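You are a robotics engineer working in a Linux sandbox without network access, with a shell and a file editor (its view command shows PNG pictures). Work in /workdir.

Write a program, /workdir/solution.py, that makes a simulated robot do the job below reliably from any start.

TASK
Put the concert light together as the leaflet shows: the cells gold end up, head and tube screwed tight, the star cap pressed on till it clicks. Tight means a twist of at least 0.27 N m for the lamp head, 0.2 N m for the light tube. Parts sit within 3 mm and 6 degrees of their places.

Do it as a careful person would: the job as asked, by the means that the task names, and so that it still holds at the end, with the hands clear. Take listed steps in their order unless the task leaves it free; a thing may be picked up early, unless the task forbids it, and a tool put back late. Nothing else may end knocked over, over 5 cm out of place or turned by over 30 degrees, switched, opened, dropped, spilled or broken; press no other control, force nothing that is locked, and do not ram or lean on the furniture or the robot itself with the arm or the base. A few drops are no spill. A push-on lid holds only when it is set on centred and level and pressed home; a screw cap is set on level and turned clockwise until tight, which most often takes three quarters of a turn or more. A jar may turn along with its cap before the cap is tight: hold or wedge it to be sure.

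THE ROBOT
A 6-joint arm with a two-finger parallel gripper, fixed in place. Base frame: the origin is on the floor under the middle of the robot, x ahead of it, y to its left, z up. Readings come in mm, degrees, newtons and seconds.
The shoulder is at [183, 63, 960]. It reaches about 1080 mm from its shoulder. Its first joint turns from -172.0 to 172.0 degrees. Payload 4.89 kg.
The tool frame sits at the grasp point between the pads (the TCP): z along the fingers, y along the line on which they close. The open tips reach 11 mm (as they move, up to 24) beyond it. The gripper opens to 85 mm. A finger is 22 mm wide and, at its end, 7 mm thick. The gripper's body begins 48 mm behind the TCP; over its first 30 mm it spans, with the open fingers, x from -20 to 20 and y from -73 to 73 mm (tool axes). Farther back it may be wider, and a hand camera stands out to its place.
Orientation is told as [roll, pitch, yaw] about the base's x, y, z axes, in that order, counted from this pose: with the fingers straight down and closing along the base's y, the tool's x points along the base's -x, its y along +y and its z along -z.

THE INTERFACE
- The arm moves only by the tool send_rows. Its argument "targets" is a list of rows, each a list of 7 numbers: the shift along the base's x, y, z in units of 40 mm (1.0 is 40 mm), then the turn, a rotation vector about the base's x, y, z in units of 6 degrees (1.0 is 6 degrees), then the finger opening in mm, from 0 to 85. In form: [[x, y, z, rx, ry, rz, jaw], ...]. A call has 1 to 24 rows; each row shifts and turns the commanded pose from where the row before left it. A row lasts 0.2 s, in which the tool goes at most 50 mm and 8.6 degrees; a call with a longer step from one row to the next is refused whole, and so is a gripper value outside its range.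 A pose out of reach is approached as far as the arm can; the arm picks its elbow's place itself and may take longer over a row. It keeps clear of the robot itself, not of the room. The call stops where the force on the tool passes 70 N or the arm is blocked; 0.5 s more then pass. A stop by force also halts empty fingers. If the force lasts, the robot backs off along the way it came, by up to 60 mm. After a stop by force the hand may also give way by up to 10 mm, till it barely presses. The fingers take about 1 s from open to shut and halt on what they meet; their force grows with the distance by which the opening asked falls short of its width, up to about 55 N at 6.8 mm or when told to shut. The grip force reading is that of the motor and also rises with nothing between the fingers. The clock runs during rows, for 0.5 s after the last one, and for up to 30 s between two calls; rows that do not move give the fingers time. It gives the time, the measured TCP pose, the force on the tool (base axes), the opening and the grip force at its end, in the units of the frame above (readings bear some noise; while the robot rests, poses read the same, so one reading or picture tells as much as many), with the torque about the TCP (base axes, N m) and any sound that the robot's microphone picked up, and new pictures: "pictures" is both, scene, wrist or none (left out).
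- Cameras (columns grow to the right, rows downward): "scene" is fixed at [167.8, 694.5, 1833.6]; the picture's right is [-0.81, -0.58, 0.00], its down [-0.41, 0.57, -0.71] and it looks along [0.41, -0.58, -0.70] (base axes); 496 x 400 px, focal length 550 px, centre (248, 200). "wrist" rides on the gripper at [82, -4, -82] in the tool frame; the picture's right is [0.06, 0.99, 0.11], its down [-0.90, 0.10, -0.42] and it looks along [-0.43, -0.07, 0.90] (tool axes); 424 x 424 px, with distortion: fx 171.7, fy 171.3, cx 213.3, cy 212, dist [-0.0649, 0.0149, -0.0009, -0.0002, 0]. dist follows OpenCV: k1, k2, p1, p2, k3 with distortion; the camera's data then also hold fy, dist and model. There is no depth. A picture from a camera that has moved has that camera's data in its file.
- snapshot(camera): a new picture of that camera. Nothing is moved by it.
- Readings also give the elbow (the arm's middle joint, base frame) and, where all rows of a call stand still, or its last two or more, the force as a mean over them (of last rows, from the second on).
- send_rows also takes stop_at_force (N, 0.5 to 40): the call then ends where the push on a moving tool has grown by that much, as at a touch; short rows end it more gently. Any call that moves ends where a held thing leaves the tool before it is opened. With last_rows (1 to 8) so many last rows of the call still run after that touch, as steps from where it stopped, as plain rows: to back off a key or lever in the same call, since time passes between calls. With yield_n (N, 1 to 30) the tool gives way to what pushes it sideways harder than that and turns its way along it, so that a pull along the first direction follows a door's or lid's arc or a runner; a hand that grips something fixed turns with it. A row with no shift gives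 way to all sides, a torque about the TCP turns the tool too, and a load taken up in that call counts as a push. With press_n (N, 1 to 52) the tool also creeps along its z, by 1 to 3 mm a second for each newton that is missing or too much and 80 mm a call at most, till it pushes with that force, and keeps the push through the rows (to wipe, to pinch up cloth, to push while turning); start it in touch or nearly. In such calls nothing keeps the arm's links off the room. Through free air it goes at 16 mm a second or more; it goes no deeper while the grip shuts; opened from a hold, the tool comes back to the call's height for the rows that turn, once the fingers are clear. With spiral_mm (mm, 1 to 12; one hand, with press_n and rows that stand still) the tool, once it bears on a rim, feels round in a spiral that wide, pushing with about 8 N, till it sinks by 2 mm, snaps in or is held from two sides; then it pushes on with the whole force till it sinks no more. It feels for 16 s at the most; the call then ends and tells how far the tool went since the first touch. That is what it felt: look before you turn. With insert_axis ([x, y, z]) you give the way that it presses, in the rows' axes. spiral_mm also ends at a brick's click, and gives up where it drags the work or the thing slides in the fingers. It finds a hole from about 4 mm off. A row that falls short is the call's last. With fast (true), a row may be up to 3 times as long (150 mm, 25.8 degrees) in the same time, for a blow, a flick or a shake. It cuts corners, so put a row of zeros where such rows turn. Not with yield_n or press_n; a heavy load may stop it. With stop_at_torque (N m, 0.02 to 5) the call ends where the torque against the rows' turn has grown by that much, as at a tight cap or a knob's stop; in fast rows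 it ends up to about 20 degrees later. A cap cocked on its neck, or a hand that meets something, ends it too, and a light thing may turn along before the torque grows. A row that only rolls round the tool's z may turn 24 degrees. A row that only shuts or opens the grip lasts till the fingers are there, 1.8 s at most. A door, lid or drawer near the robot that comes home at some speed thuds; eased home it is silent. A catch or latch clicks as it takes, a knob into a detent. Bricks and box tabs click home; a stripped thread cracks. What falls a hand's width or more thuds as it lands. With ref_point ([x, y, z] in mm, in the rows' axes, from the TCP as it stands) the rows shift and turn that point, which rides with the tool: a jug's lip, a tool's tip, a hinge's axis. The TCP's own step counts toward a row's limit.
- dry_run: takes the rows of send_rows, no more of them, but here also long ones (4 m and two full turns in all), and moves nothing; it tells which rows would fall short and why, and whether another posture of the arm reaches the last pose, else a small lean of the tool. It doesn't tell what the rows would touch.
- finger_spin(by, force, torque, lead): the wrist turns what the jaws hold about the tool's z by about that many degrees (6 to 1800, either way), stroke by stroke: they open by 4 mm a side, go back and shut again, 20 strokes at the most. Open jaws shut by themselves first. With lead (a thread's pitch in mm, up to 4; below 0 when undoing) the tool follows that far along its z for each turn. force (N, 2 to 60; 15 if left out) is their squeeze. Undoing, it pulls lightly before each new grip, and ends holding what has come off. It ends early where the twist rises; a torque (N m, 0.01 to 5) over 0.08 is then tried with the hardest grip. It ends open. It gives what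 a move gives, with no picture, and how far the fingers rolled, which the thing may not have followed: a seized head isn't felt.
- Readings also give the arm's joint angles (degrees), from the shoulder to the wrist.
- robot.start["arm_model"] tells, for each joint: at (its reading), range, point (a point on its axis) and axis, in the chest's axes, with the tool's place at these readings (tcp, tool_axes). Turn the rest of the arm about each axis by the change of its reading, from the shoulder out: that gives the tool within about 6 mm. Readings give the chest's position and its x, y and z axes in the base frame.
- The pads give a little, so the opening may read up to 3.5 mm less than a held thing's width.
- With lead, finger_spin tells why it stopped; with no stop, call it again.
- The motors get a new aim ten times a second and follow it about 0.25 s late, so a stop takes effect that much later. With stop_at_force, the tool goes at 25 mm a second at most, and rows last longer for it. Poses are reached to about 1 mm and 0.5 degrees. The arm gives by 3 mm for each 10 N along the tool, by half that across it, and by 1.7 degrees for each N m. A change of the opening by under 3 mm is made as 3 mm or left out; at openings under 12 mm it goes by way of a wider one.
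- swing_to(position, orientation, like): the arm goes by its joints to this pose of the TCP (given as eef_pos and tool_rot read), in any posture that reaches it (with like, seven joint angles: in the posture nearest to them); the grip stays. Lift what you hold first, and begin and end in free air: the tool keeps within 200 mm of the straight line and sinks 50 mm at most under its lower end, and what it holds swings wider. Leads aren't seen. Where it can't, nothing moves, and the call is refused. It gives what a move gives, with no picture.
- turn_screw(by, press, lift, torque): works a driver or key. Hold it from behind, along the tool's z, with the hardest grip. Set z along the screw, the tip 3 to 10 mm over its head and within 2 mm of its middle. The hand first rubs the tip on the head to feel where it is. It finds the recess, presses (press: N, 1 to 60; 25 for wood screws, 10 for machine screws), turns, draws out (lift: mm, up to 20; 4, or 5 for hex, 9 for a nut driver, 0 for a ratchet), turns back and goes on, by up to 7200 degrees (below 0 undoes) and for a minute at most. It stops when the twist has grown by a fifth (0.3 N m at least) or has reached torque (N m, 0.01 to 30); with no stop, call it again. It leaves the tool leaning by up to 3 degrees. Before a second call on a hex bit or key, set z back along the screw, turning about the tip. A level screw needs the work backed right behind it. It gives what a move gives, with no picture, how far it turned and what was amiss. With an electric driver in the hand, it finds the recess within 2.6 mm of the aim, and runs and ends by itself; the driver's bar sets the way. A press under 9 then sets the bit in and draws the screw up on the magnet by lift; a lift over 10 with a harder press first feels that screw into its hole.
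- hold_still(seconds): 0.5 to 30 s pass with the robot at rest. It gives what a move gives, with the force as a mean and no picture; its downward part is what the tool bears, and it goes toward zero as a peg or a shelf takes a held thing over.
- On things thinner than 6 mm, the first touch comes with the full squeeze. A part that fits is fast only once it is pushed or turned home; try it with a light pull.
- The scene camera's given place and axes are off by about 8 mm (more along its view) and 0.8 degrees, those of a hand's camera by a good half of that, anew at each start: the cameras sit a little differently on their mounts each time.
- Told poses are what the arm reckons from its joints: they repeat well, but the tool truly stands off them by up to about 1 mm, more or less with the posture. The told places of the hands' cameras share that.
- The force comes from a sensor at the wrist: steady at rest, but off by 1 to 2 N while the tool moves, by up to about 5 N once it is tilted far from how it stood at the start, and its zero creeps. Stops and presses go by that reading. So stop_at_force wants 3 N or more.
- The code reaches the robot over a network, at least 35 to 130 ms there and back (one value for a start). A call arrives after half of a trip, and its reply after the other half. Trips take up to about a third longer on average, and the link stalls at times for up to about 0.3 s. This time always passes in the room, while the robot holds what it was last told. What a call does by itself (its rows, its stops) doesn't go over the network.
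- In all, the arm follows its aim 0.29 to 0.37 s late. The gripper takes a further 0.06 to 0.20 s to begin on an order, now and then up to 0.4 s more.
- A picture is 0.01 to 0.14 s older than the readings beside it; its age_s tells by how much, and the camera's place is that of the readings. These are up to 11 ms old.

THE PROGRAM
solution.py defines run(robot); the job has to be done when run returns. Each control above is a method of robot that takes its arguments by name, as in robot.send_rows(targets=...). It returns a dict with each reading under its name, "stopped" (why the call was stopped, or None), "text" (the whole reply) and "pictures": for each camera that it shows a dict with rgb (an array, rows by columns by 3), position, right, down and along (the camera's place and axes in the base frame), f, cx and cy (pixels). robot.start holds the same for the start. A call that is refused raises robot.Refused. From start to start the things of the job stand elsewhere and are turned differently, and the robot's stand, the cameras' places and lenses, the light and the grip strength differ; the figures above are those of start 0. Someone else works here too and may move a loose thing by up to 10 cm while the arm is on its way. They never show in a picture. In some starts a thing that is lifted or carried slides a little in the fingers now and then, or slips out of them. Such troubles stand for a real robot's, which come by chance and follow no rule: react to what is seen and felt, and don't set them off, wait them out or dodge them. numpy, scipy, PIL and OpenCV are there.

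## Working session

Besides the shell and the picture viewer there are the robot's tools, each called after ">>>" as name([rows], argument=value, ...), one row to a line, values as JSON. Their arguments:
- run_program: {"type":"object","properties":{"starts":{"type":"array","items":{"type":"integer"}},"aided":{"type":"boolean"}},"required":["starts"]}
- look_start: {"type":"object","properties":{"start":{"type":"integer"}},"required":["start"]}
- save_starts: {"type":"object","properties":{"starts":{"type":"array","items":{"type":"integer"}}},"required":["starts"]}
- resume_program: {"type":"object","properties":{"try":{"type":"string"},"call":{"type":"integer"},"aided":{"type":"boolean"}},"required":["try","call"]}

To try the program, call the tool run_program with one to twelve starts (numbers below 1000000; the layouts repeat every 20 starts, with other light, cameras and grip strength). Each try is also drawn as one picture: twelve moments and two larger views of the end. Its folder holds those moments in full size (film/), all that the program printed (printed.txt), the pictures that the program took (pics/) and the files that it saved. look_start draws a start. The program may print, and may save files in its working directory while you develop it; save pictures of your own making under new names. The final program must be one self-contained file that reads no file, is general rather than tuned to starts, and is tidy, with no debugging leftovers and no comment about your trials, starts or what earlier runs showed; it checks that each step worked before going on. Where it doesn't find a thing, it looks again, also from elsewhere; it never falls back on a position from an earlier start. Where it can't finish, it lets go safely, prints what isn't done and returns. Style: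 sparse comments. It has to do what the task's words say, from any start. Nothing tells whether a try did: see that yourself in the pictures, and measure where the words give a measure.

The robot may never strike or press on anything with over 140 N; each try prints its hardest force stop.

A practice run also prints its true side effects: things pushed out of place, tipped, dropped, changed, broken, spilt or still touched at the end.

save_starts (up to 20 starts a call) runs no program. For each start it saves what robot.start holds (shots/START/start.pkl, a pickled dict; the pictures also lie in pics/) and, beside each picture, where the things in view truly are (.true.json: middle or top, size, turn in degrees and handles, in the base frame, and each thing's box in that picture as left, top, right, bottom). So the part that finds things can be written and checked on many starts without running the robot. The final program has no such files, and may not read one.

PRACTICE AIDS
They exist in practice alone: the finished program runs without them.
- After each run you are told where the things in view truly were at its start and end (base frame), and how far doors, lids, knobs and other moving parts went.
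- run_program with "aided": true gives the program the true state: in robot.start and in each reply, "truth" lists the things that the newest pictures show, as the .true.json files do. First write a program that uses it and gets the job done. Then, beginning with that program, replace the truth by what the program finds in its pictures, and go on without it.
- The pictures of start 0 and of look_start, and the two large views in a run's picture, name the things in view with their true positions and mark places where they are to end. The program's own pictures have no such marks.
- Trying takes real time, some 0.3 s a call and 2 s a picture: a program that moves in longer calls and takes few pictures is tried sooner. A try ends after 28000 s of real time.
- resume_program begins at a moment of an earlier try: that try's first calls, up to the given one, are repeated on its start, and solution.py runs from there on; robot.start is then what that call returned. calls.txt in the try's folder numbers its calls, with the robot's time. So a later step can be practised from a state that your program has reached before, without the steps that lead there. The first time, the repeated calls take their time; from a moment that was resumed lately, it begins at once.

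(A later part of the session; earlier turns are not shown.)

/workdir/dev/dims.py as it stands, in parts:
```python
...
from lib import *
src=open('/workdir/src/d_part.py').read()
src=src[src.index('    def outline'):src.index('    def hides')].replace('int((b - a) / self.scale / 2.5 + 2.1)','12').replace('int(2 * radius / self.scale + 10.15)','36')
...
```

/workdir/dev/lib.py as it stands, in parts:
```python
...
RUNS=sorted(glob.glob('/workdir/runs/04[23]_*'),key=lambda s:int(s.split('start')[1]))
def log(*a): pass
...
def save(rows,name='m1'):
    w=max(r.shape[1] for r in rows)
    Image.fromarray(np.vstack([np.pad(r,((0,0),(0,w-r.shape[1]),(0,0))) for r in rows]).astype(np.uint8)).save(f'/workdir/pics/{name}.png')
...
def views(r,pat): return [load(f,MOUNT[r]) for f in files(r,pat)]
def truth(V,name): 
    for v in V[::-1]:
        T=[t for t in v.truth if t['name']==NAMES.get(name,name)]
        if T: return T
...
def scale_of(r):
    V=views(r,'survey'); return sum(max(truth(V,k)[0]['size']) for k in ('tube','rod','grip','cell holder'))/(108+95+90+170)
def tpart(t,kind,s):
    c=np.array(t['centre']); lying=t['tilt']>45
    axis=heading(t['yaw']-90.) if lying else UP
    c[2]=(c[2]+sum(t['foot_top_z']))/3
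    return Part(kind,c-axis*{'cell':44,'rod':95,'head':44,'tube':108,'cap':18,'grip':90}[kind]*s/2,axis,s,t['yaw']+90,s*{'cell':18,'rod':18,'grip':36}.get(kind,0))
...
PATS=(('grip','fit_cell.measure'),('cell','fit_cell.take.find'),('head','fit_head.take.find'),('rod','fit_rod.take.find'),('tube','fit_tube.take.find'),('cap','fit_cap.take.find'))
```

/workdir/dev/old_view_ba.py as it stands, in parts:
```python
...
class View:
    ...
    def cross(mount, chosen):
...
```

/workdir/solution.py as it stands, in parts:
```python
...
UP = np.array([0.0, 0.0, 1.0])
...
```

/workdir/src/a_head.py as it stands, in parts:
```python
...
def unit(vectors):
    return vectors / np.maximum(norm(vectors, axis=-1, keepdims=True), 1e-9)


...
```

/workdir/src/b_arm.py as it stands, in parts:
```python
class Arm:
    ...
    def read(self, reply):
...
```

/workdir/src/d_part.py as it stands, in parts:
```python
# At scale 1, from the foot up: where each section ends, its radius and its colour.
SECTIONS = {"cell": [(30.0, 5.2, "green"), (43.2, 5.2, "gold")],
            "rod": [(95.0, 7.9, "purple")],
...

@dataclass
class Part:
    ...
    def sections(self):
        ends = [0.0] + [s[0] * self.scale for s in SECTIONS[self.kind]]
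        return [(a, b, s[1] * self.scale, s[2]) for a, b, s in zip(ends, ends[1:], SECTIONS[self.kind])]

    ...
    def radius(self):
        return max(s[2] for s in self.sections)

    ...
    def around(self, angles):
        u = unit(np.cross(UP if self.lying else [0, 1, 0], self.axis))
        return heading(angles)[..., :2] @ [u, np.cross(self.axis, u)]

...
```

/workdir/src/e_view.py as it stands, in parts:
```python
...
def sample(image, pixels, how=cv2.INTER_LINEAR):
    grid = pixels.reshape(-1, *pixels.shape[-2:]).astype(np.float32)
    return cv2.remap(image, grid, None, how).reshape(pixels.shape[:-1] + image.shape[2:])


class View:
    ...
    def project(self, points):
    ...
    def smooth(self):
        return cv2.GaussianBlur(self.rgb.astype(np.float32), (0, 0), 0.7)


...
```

```bash
cd /workdir && python - <<'E'
s=open('src/d_part.py').read()
a=s.index('SECTIONS =');b=s.index('@dataclass')
s=s[:a]+'''SECTIONS = {"cell": [(32.7, 5.05, "green"), (43.0, 5.05, "gold")],
            "rod": [(95.0, 7.7, "purple")],
            "head": [(34.0, 18.85, "pink"), (44.0, 13.5, "metal")],
            "tube": [(16.2, 16.8, "metal"), (108.0, 16.8, "lilac")],
            "cap": [(6.2, 13.3, "pink"), (17.5, 16.7, "pink")],
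            "grip": [(79.6, 16.5, "white"), (90.0, 15.6, "black")]}
# The holes in a part's top: how many, how far off its axis, and their radius.
HOLES = {"grip": (3, 7.5, 5.35), "head": (1, 0.0, 8.2), "tube": (1, 0.0, 14.2)}


'''+s[b:]
open('src/d_part.py','w').write(s)
E
cd dev && cat > col1.py <<'E'
from lib import *
import matplotlib; matplotlib.use('Agg'); import matplotlib.pyplot as plt
E
python col1.py 2>&1 | tail -1
cat > col1.py <<'E'
from lib import *
D=[]
for r in RUNS:
    s=scale_of(r); S=views(r,'survey')[:6]; tz=truth(S,'cap')[0]['foot_top_z'][0]
    def ref(v,P): return np.median(sample(v.smooth,v.project(np.concatenate([P,P*[1,-1,1]])@v.R.T+v.p)),0)
    strip=np.mean([ref(v,np.linspace([11,46.5,-23],[11,46.5,4],20)) for v in S],0)
    body=np.mean([ref(v,np.linspace([19,45,-40],[19,35,-52],20)) for v in S],0)
    print(r[-7:],strip,np.log(strip/strip[1]),body,np.log(body/body[1]))
    for kind,pat in PATS:
        for near,V in ((0,S),(1,views(r,pat)[:3])):
            for v in V:
                T=truth([v],kind)
                if not T: continue
                t=max(T,key=lambda t:t['centre'][1]); p=tpart(t,kind,s)
                items=[]
                off=unit(np.cross(p.axis,np.cross(v.eye-p.foot,p.axis)))
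                for a,b,rad,col in p.sections[-1 if kind=='cap' else 0:]:
                    a=max(a,p.sunk); items.append((kind+' '+col,p.foot+off*rad*.9+np.linspace(a,b,9)[2:-2,None]*p.axis))
                if kind in('head','grip','cap','cell','rod'): items.append((kind+' top',p.top+p.around(np.arange(0,360,30.))*p.sections[-1][2]*(.8 if kind in('head','grip','cap') else .5)))
                if kind=='grip': items.append(('block',p.foot+UP*36+p.around(np.arange(0,360,20.))*28))
                if kind=='cell': items.append(('rack',p.foot+UP*18+p.around(np.arange(0,360,20.))*16))
                if kind in('cap','head'): items.append(('table',p.foot+p.around(np.arange(0,360,20.))*34))
                for n,P in items:
                    px=v.project(P)
                    if sample(v.free,px).min()>.99: D.append((n,near,np.median(sample(v.smooth,px),0),strip,body,r))
pickle.dump(D,open('col.pkl','wb'))
for n in sorted({d[0] for d in D}):
    for near in (0,1):
        C=np.array([d[2:5] for d in D if d[0]==n and d[1]==near]); out=''
        for w in (np.ones_like(C[:,1]),C[:,1],C[:,2]):
            L=np.log((C[:,0]+2)/w*w.mean(1,keepdims=True)); f=np.c_[L[:,0]-L[:,2],L[:,1]-(L[:,0]+L[:,2])/2]
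            out+=f' | {np.median(f,0)} ± {(np.percentile(f,84,axis=0)-np.percentile(f,16,axis=0))/2}'
        print(f'{n:12}',near,len(C),out,np.percentile(C[:,0].mean(1),[3,50,97]).round())
E
OMP_NUM_THREADS=1 python col1.py
```

```text
ModuleNotFoundError: No module named 'matplotlib'
_start0 [100.08  93.18  95.89] [0.07 0.   0.03] [28.72 25.72 26.19] [0.11 0.   0.02]
_start1 [109.28 103.94 113.77] [0.05 0.   0.09] [30.65 28.26 29.26] [0.08 0.   0.03]
_start2 [88.34 83.17 86.95] [0.06 0.   0.04] [22.91 21.19 22.28] [0.08 0.   0.05]
_start3 [95.12 91.4  97.02] [0.04 0.   0.06] [25.78 24.28 25.38] [0.06 0.   0.04]
_start4 [112.78 108.05 117.96] [0.04 0.   0.09] [31.96 29.34 32.01] [0.09 0.   0.09]
_start5 [89.68 93.21 94.94] [-0.04  0.    0.02] [23.59 23.97 24.05] [-0.02  0.    0.  ]
_start6 [97.58 89.96 98.46] [0.08 0.   0.09] [27.81 24.51 26.58] [0.13 0.   0.08]
_start7 [77.27 86.04 90.63] [-0.11  0.    0.05] [20.67 23.3  24.57] [-0.12  0.    0.05]
_start8 [90.89 87.21 97.14] [0.04 0.   0.11] [24.47 22.32 25.2 ] [0.09 0.   0.12]
_start9 [ 96.6   94.23 103.73] [0.02 0.   0.1 ] [24.77 23.64 25.87] [0.05 0.   0.09]
start10 [90.96 84.71 86.91] [0.07 0.   0.03] [24.01 21.1  20.82] [ 0.13  0.   -0.01]
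start11 [91.53 81.41 84.21] [0.12 0.   0.03] [22.46 19.33 19.87] [0.15 0.   0.03]
start12 [70.58 67.82 72.25] [0.04 0.   0.06] [17.78 16.17 16.55] [0.1  0.   0.02]
start13 [ 89.6   96.13 112.83] [-0.07  0.    0.16] [23.73 25.15 29.33] [-0.06  0.    0.15]
start14 [85.6  87.7  89.16] [-0.02  0.    0.02] [21.66 21.44 21.03] [ 0.01  0.   -0.02]
start15 [72.43 73.43 76.59] [-0.01  0.    0.04] [18.02 18.06 18.67] [-0.    0.    0.03]
start16 [106.5   95.62 107.18] [0.11 0.   0.11] [28.69 25.36 27.89] [0.12 0.   0.1 ]
start17 [105.21 109.32 112.95] [-0.04  0.    0.03] [28.74 29.08 29.72] [-0.01  0.    0.02]
start18 [74.69 70.77 77.05] [0.05 0.   0.09] [6.2  5.67 5.72] [0.09 0.   0.01]
start19 [76.94 75.17 78.84] [0.02 0.   0.05] [19.81 18.91 19.18] [0.05 0.   0.01]
block        0 70  | [0.44 0.04] ± [0.12 0.11] | [0.51 0.08] ± [0.12 0.09] | [0.45 0.09] ± [0.13 0.09] [ 69. 108. 151.]
block        1 60  | [0.53 0.04] ± [0.14 0.11] | [0.56 0.09] ± [0.13 0.1 ] | [0.51 0.1 ] ± [0.13 0.1 ] [ 63.  86. 110.]
cap pink     0 90  | [ 0.18 -0.35] ± [0.08 0.06] | [ 0.2 -0.3] ± [0.07 0.05] | [ 0.15 -0.29] ± [0.06 0.05] [ 74. 129. 168.]
cap pink     1 42  | [ 0.28 -0.42] ± [0.09 0.06] | [ 0.31 -0.38] ± [0.06 0.06] | [ 0.27 -0.36] ± [0.08 0.05] [ 52.  87. 141.]
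cap top      0 87  | [ 0.14 -0.28] ± [0.07 0.05] | [ 0.18 -0.23] ± [0.06 0.03] | [ 0.12 -0.22] ± [0.06 0.03] [115. 162. 204.]
cap top      1 42  | [ 0.32 -0.38] ± [0.07 0.06] | [ 0.36 -0.34] ± [0.06 0.04] | [ 0.28 -0.33] ± [0.08 0.03] [ 76. 119. 155.]
cell gold    0 87  | [1.02 0.22] ± [0.27 0.09] | [1.04 0.27] ± [0.29 0.09] | [1.   0.29] ± [0.28 0.08] [40. 69. 99.]
cell gold    1 60  | [1.73 0.41] ± [0.29 0.15] | [1.73 0.46] ± [0.3  0.16] | [1.69 0.45] ± [0.3  0.15] [36. 55. 67.]
cell green   0 90  | [0.67 0.29] ± [0.18 0.1 ] | [0.71 0.34] ± [0.18 0.11] | [0.67 0.34] ± [0.16 0.1 ] [23. 51. 91.]
cell green   1 60  | [0.24 0.5 ] ± [0.16 0.05] | [0.28 0.54] ± [0.15 0.04] | [0.25 0.55] ± [0.18 0.04] [21. 41. 66.]
cell top     0 83  | [0.57 0.09] ± [0.24 0.07] | [0.64 0.14] ± [0.22 0.06] | [0.6  0.15] ± [0.22 0.06] [ 66. 103. 183.]
cell top     1 60  | [0.81 0.16] ± [0.12 0.07] | [0.84 0.21] ± [0.13 0.05] | [0.77 0.22] ± [0.15 0.05] [ 49.  74. 123.]
grip black   0 70  | [-0.06 -0.06] ± [0.08 0.05] | [-0.02 -0.01] ± [0.06 0.02] | [-0.08 -0.01] ± [0.07 0.02] [21. 47. 86.]
grip black   1 60  | [-0.08 -0.07] ± [0.08 0.03] | [-0.04 -0.02] ± [0.05 0.02] | [-0.09 -0.01] ± [0.05 0.02] [18. 30. 43.]
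grip top     0 69  | [-0.09 -0.05] ± [0.1  0.04] | [-0.05  0.  ] ± [0.11 0.02] | [-0.11  0.01] ± [0.12 0.03] [31. 50. 81.]
grip top     1 60  | [-0.07 -0.06] ± [0.06 0.04] | [-0.04 -0.01] ± [0.05 0.01] | [-0.09 -0.01] ± [0.05 0.01] [26. 36. 50.]
grip white   0 70  | [ 0.04 -0.03] ± [0.07 0.04] | [0.08 0.02] ± [0.06 0.02] | [0.04 0.02] ± [0.06 0.02] [ 80. 131. 217.]
grip white   1 60  | [ 0.05 -0.03] ± [0.06 0.04] | [0.08 0.02] ± [0.05 0.01] | [0.03 0.03] ± [0.07 0.01] [ 91. 127. 180.]
head metal   0 99  | [ 0.09 -0.22] ± [0.08 0.07] | [ 0.13 -0.18] ± [0.07 0.06] | [ 0.07 -0.17] ± [0.07 0.05] [ 57.  96. 163.]
head metal   1 57  | [ 0.14 -0.25] ± [0.1  0.09] | [ 0.17 -0.21] ± [0.09 0.09] | [ 0.11 -0.2 ] ± [0.11 0.09] [31. 59. 96.]
head pink    0 101  | [ 0.21 -0.41] ± [0.06 0.07] | [ 0.23 -0.36] ± [0.05 0.05] | [ 0.19 -0.35] ± [0.06 0.05] [ 47. 100. 161.]
head pink    1 57  | [ 0.23 -0.4 ] ± [0.07 0.06] | [ 0.24 -0.35] ± [0.06 0.04] | [ 0.19 -0.35] ± [0.06 0.04] [ 53.  75. 127.]
head top     0 97  | [-0.  -0.1] ± [0.08 0.05] | [ 0.03 -0.04] ± [0.07 0.04] | [-0.01 -0.04] ± [0.08 0.04] [ 72.  98. 209.]
head top     1 56  | [-0.   -0.04] ± [0.08 0.03] | [0.04 0.01] ± [0.07 0.01] | [-0.02  0.02] ± [0.07 0.02] [ 57.  85. 136.]
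rack         0 84  | [0.48 0.04] ± [0.08 0.05] | [0.52 0.09] ± [0.08 0.03] | [0.48 0.1 ] ± [0.08 0.03] [ 82. 119. 175.]
rack         1 60  | [0.56 0.06] ± [0.07 0.06] | [0.59 0.1 ] ± [0.07 0.04] | [0.53 0.11] ± [0.08 0.04] [ 75.  96. 123.]
rod purple   0 92  | [-0.2  -0.33] ± [0.1  0.07] | [-0.17 -0.28] ± [0.1  0.07] | [-0.22 -0.27] ± [0.11 0.07] [ 56.  98. 149.]
rod purple   1 57  | [-0.16 -0.38] ± [0.09 0.12] | [-0.14 -0.33] ± [0.09 0.11] | [-0.2  -0.33] ± [0.1  0.11] [ 59.  84. 137.]
rod top      0 87  | [-0.32 -0.39] ± [0.07 0.05] | [-0.28 -0.35] ± [0.06 0.05] | [-0.32 -0.34] ± [0.06 0.06] [ 75. 121. 174.]
rod top      1 57  | [-0.34 -0.48] ± [0.05 0.04] | [-0.31 -0.45] ± [0.03 0.04] | [-0.36 -0.45] ± [0.04 0.04] [ 62.  95. 130.]
table        0 181  | [-0.39 -0.02] ± [0.09 0.07] | [-0.37  0.03] ± [0.07 0.06] | [-0.42  0.05] ± [0.09 0.06] [ 70. 108. 149.]
table        1 97  | [-0.37 -0.01] ± [0.11 0.07] | [-0.35  0.04] ± [0.08 0.06] | [-0.39  0.05] ± [0.09 0.07] [ 54.  78. 106.]
tube lilac   0 99  | [-0.06 -0.1 ] ± [0.05 0.04] | [-0.03 -0.05] ± [0.02 0.01] | [-0.08 -0.04] ± [0.03 0.01] [135. 168. 207.]
tube lilac   1 57  | [-0.05 -0.1 ] ± [0.05 0.04] | [-0.02 -0.05] ± [0.02 0.01] | [-0.07 -0.04] ± [0.04 0.01] [126. 161. 205.]
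tube metal   0 103  | [-0.05 -0.03] ± [0.06 0.04] | [-0.01  0.02] ± [0.04 0.01] | [-0.07  0.02] ± [0.05 0.01] [ 76. 124. 210.]
tube metal   1 57  | [-0.02 -0.03] ± [0.1  0.04] | [0.03 0.02] ± [0.06 0.01] | [-0.02  0.02] ± [0.08 0.02] [ 53.  91. 209.]
```

```bash
cd /workdir/dev && cat > sur1.py <<'E'
from lib import *
TONES = {"blue": ((-0.37, 0.03, 0.0), (0.09, 0.05, 0.5)), "wood": ((0.54, 0.09, 0.1), (0.16, 0.11, 0.45)),
         "pink": ((0.27, -0.33, 0.1), (0.12, 0.08, 0.5)), "purple": ((-0.25, -0.4, 0.1), (0.12, 0.1, 0.4)),
         "lilac": ((-0.03, -0.05, 0.55), (0.05, 0.025, 0.25)), "metal": ((0.03, 0.02, 0.25), (0.08, 0.03, 0.4)),
         "black": ((-0.04, 0.0, -0.95), (0.14, 0.06, 0.35)), "green": ((0.35, 0.5, -0.6), (0.28, 0.13, 0.45)),
         "gold": ((1.35, 0.35, -0.25), (0.45, 0.16, 0.45))}
def tones(v,grey):
    r,g,b=np.moveaxis(np.log((v.smooth+2)/grey),-1,0)
    return np.stack([r-b,g-(r+b)/2,np.log(v.smooth.mean(2)+2)],-1)
def prep(V):
    P=np.linspace([11,46.5,-23],[11,46.5,4],20); P=np.concatenate([P,P*[1,-1,1]])
    grey=np.median([sample(v.smooth,v.project(P@v.R.T+v.p)) for v in V],axis=1).mean(0)
    for v in V:
        t=tones(v,grey); blue=(t[...,0]<-.18)&(t[...,1]>-.18)&(v.free>0)&(t[...,2]>3.6)
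        c=np.median(t[blue],0); t[...,2]-=c[2]
        L={k:(1+(((t-(m if k!='blue' else c*[1,1,0]))/s)**2).sum(-1)/8)**-5.5 for k,(m,s) in TONES.items()}
        tot=sum(L.values())+1e-3
        v.colours={k:(l/tot).astype(np.float32) for k,l in L.items()}
def glow(V,colour,P):
    px=[v.project(P) for v in V]
    w=np.array([sample(v.free,p) for v,p in zip(V,px)])>.99
    return np.array([sample(v.colours[colour],p) for v,p in zip(V,px)])*w,w
PAL=dict(blue=(0,0,200),wood=(150,100,30),pink=(255,0,128),purple=(150,0,255),lilac=(255,200,255),metal=(150,150,150),black=(40,40,40),green=(0,255,0),gold=(255,220,0))
if __name__=='__main__':
  ims=[];ims2=[]
  for r in RUNS:
    V=views(r,'survey')[:6]; t0=time.time(); prep(V); t1=time.time()
    G=np.moveaxis(np.mgrid[150:1300:8,-900:700:8,0:1],0,-1)[:,:,0].astype(float)
    hs=np.arange(700,790,2.); sc=[]
    for h in hs:
        b,w=glow(V,'blue',G+UP*h); n=w.sum(0); sc.append(((b*b).sum(0)-b.sum(0)**2/np.maximum(n,1)).sum())
    h=hs[np.argmin(sc)]; tz=truth(V,'cap')[0]['foot_top_z'][0]
    print(r[-7:],h-tz,round(t1-t0,2),round(time.time()-t1,2),truth(V,'leaflet'))
    G=np.moveaxis(np.mgrid[150:1300:4,-900:700:4,0:1],0,-1)[:,:,0].astype(float)+UP*h
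    b,w=glow(V,'blue',G); n=np.maximum(w.sum(0),1)
    im=sum(glow(V,k,G)[0].sum(0)[...,None]/n[...,None]*np.array(c) for k,c in PAL.items())
    im[b.max(0)>.5]=[0,90,90]
    ims.append(im)
    ims2.append(sum(V[4].colours[k][...,None]*np.array(c) for k,c in PAL.items())[50:370,20:404])
  save([np.hstack(ims[i:i+4]) for i in range(0,20,4)])
  save([np.hstack(ims2[i:i+4]) for i in range(0,20,4)],'m2')
E
OMP_NUM_THREADS=1 python sur1.py
```

```text
_start0 4.0 0.4 0.32 [{'name': 'leaflet', 'centre': [1013.0, 34.0, 862.0], 'size': [398.0, 182.0, 251.0], 'yaw': -77.0, 'tilt': 0, 'foot_top_z': [736.0, 987.0]}]
_start1 19.0 0.38 0.32 [{'name': 'leaflet', 'centre': [819.0, -303.0, 861.0], 'size': [393.0, 180.0, 248.0], 'yaw': -94.0, 'tilt': 0, 'foot_top_z': [737.0, 985.0]}]
_start2 21.0 0.33 0.31 [{'name': 'leaflet', 'centre': [772.0, -204.0, 863.0], 'size': [400.0, 183.0, 252.0], 'yaw': -97.0, 'tilt': 0, 'foot_top_z': [737.0, 989.0]}]
_start3 11.0 0.36 0.33 [{'name': 'leaflet', 'centre': [977.0, -380.0, 860.0], 'size': [410.0, 188.0, 259.0], 'yaw': -95.0, 'tilt': 0, 'foot_top_z': [731.0, 990.0]}]
_start4 17.0 0.34 0.31 [{'name': 'leaflet', 'centre': [887.0, -157.0, 879.0], 'size': [438.0, 201.0, 277.0], 'yaw': -109.0, 'tilt': 0, 'foot_top_z': [741.0, 1018.0]}]
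_start5 8.0 0.35 0.33 None
_start6 15.0 0.35 0.32 [{'name': 'leaflet', 'centre': [937.0, -129.0, 858.0], 'size': [389.0, 178.0, 246.0], 'yaw': -107.0, 'tilt': 0, 'foot_top_z': [735.0, 981.0]}]
_start7 14.0 0.34 0.32 [{'name': 'leaflet', 'centre': [670.0, -450.0, 888.0], 'size': [447.0, 205.0, 282.0], 'yaw': -105.0, 'tilt': 0, 'foot_top_z': [746.0, 1029.0]}]
_start8 13.0 0.34 0.32 [{'name': 'leaflet', 'centre': [911.0, -146.0, 865.0], 'size': [398.0, 183.0, 252.0], 'yaw': -105.0, 'tilt': 0, 'foot_top_z': [739.0, 991.0]}]
_start9 10.0 0.35 0.32 [{'name': 'leaflet', 'centre': [767.0, 140.0, 870.0], 'size': [418.0, 192.0, 264.0], 'yaw': -85.0, 'tilt': 0, 'foot_top_z': [738.0, 1001.0]}]
start10 16.0 0.35 0.34 [{'name': 'leaflet', 'centre': [725.0, 3.0, 879.0], 'size': [447.0, 205.0, 283.0], 'yaw': -93.0, 'tilt': 0, 'foot_top_z': [738.0, 1020.0]}]
start11 13.0 0.35 0.32 [{'name': 'leaflet', 'centre': [949.0, -49.0, 865.0], 'size': [400.0, 183.0, 253.0], 'yaw': -88.0, 'tilt': 0, 'foot_top_z': [739.0, 991.0]}]
start12 19.0 0.36 0.31 [{'name': 'leaflet', 'centre': [757.0, -179.0, 871.0], 'size': [395.0, 181.0, 249.0], 'yaw': -89.0, 'tilt': 0, 'foot_top_z': [747.0, 996.0]}]
start13 15.0 0.34 0.3 [{'name': 'leaflet', 'centre': [792.0, 48.0, 892.0], 'size': [451.0, 207.0, 285.0], 'yaw': -87.0, 'tilt': 0, 'foot_top_z': [749.0, 1034.0]}]
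start14 11.0 0.33 0.32 [{'name': 'leaflet', 'centre': [788.0, 77.0, 869.0], 'size': [418.0, 192.0, 264.0], 'yaw': -84.0, 'tilt': 0, 'foot_top_z': [737.0, 1001.0]}]
start15 10.0 0.34 0.33 [{'name': 'leaflet', 'centre': [815.0, -315.0, 883.0], 'size': [454.0, 208.0, 287.0], 'yaw': -112.0, 'tilt': 0, 'foot_top_z': [740.0, 1027.0]}]
start16 8.0 0.38 0.34 [{'name': 'leaflet', 'centre': [904.0, -67.0, 864.0], 'size': [417.0, 191.0, 264.0], 'yaw': -95.0, 'tilt': 0, 'foot_top_z': [732.0, 996.0]}]
start17 5.0 0.35 0.32 [{'name': 'leaflet', 'centre': [924.0, 81.0, 879.0], 'size': [419.0, 192.0, 265.0], 'yaw': -88.0, 'tilt': 0, 'foot_top_z': [747.0, 1012.0]}]
start18 18.0 0.36 0.3 [{'name': 'leaflet', 'centre': [962.0, -152.0, 873.0], 'size': [446.0, 205.0, 282.0], 'yaw': -90.0, 'tilt': 0, 'foot_top_z': [732.0, 1013.0]}]
start19 9.0 0.33 0.3 [{'name': 'leaflet', 'centre': [888.0, -30.0, 886.0], 'size': [434.0, 199.0, 274.0], 'yaw': -105.0, 'tilt': 0, 'foot_top_z': [749.0, 1023.0]}]
```

View /workdir/pics/m1.png

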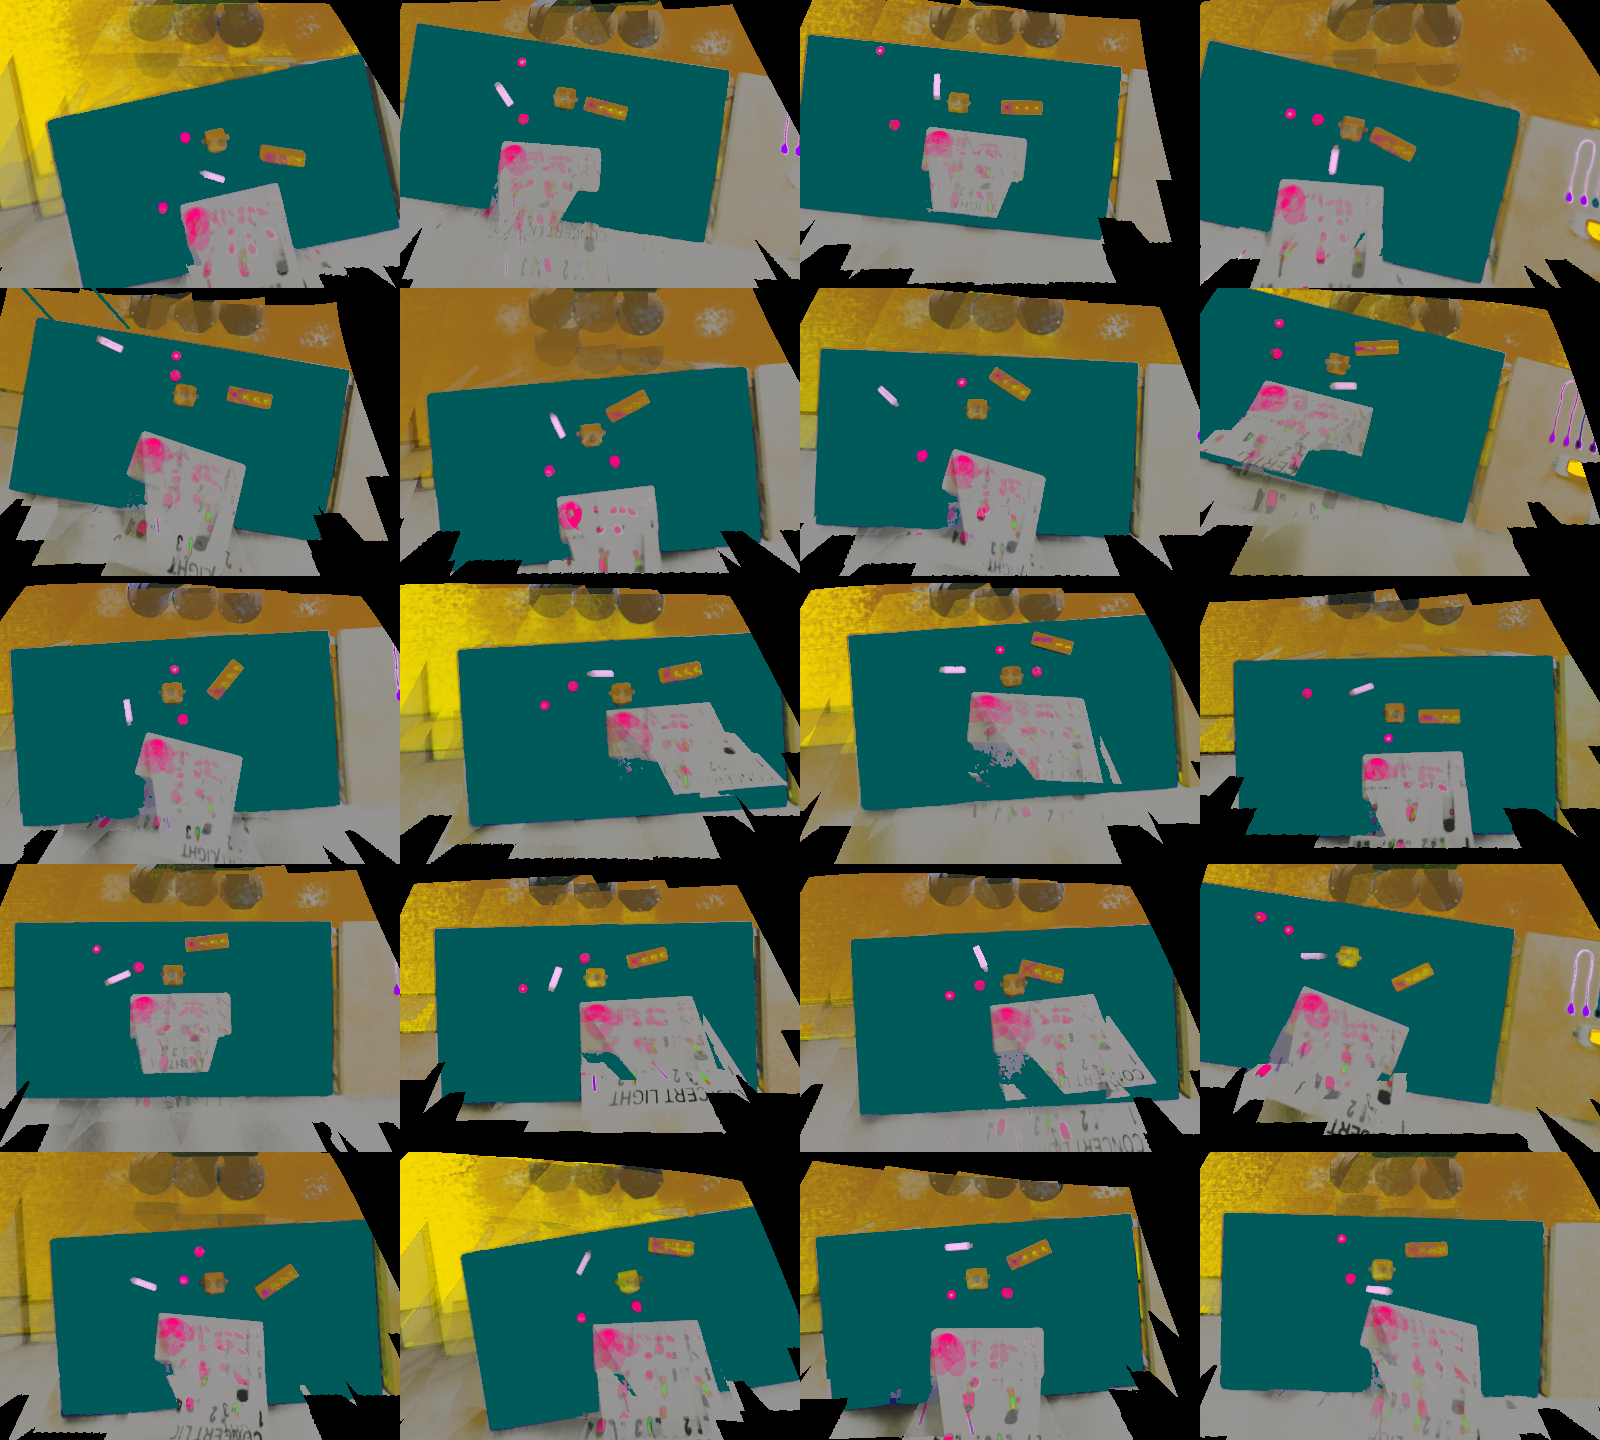

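View /workdir/pics/m2.png

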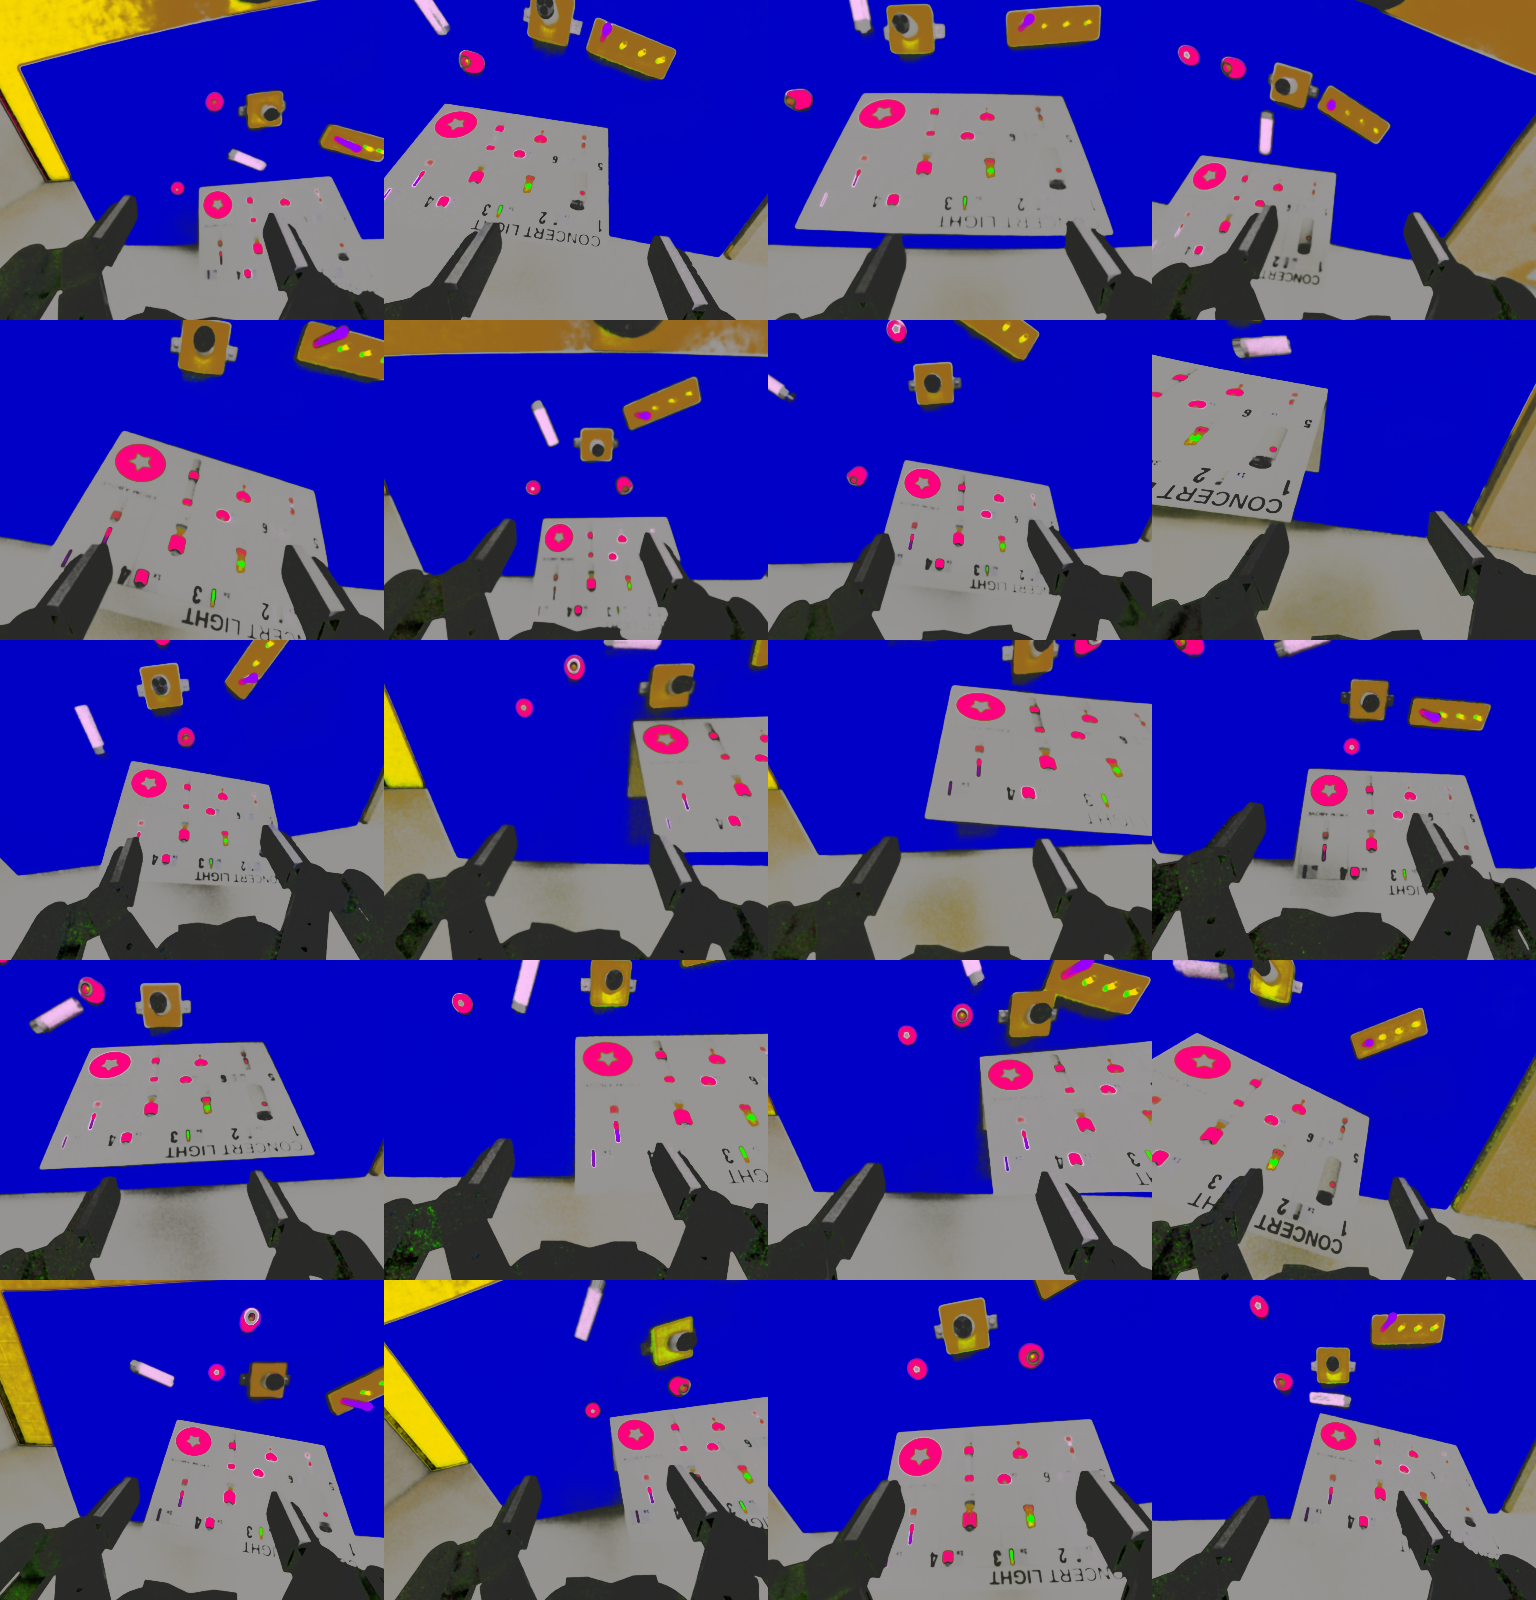

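```bash
cd /workdir && grep -H -B1 -A2 SLID runs/0[34]*/log.txt | cut -c6-140 | head -70; grep -H "MOVED\|left the tool" runs/0[34]*/log.txt | cut -c1-200
```

```text
034_start2/log.txt-[359]   in hand rod [ 0.05  0.63 -0.63] tilt 1 
034_start2/log.txt:[363]   in hand rod [-0.21  0.27  2.67] tilt 0 SLID
034_start2/log.txt-[364]   sunk rod 9.7 of 9.6 off [-0.23 -0.27]
034_start2/log.txt-[365]   in hand rod [-0.22  0.49 -0.3 ] tilt 0 

034_start2/log.txt-[404]   in hand tube [ 0.17  0.17 -0.25] tilt 90 
034_start2/log.txt:[407]   in hand tube [-1.04  0.84 -1.45] tilt 0 SLID
034_start2/log.txt-[410]   in hand tube [-0.33  0.24 -0.16] tilt 1 
034_start2/log.txt-[411]   sunk tube 0.1 of 5.7 off [-0.37 -0.2 ]

034_start2/log.txt-[554]   in hand cap [-0.23  1.06  0.73] tilt 0 
034_start2/log.txt:[557]   in hand cap [0.27 0.44 5.84] tilt 0 SLID
034_start2/log.txt-[567]   in hand cap [-0.4   0.31 -0.9 ] tilt 0 
034_start2/log.txt-[568]   sunk cap 5.2 of 4.8 off [ 0.5 -0.1]

042_start11/log.txt-[374]   in hand tube [-0.18  0.16 -0.13] tilt 90 
042_start11/log.txt:[377]   in hand tube [ 1.03  0.19 -2.19] tilt 1 SLID
042_start11/log.txt-[382]   in hand tube [-0.71 -0.18 -0.4 ] tilt 1 
042_start11/log.txt-[383]   sunk tube 0.2 of 5.8 off [0.03 0.12]

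042_start5/log.txt-[401]   sunk tube 4.6 of 6.1 off [1.04 0.15]
042_start5/log.txt:[402]   in hand tube [ 1.14 -0.4  -1.45] tilt 0 SLID
042_start5/log.txt-[415]   stroke tube 954.8 1.3 tw 0.02 rel -71 low -152
042_start5/log.txt-[425]   stroke tube 953.9 1.5 tw 0.02 rel -11 low -152

042_start6/log.txt-[383]   in hand tube [-0.88  0.33 -0.01] tilt 90 
042_start6/log.txt:[386]   in hand tube [-2.77  0.57  0.45] tilt 0 SLID
042_start6/log.txt-[392]   in hand tube [ 0.29  0.78 -0.97] tilt 0 
042_start6/log.txt-[393]   sunk tube -0.2 of 5.9 off [-0.43  0.19]

043_start2/log.txt-[410]   in hand tube [ 0.19 -0.72 -0.11] tilt 90 
043_start2/log.txt:[413]   in hand tube [-0.58  0.29 -2.14] tilt 0 SLID
043_start2/log.txt-[424]   in hand tube [0.36 0.56 0.36] tilt 0 
043_start2/log.txt-[425]   sunk tube 3.6 of 5.7 off [-0.28 -0.36]
runs/042_start0/log.txt:[502] MOVED cap [ 976. -250.  736.] [ 913. -239.  736.]
runs/042_start8/log.txt:[187] MOVED head [ 720.   -170.    739.23] [ 710.   -249.    739.23]
runs/042_start8/log.txt:[422] SETBACK the arm was stopped on its way (stopped in row 3: the held thing left the tool; the commanded pose is now the measured one)
```

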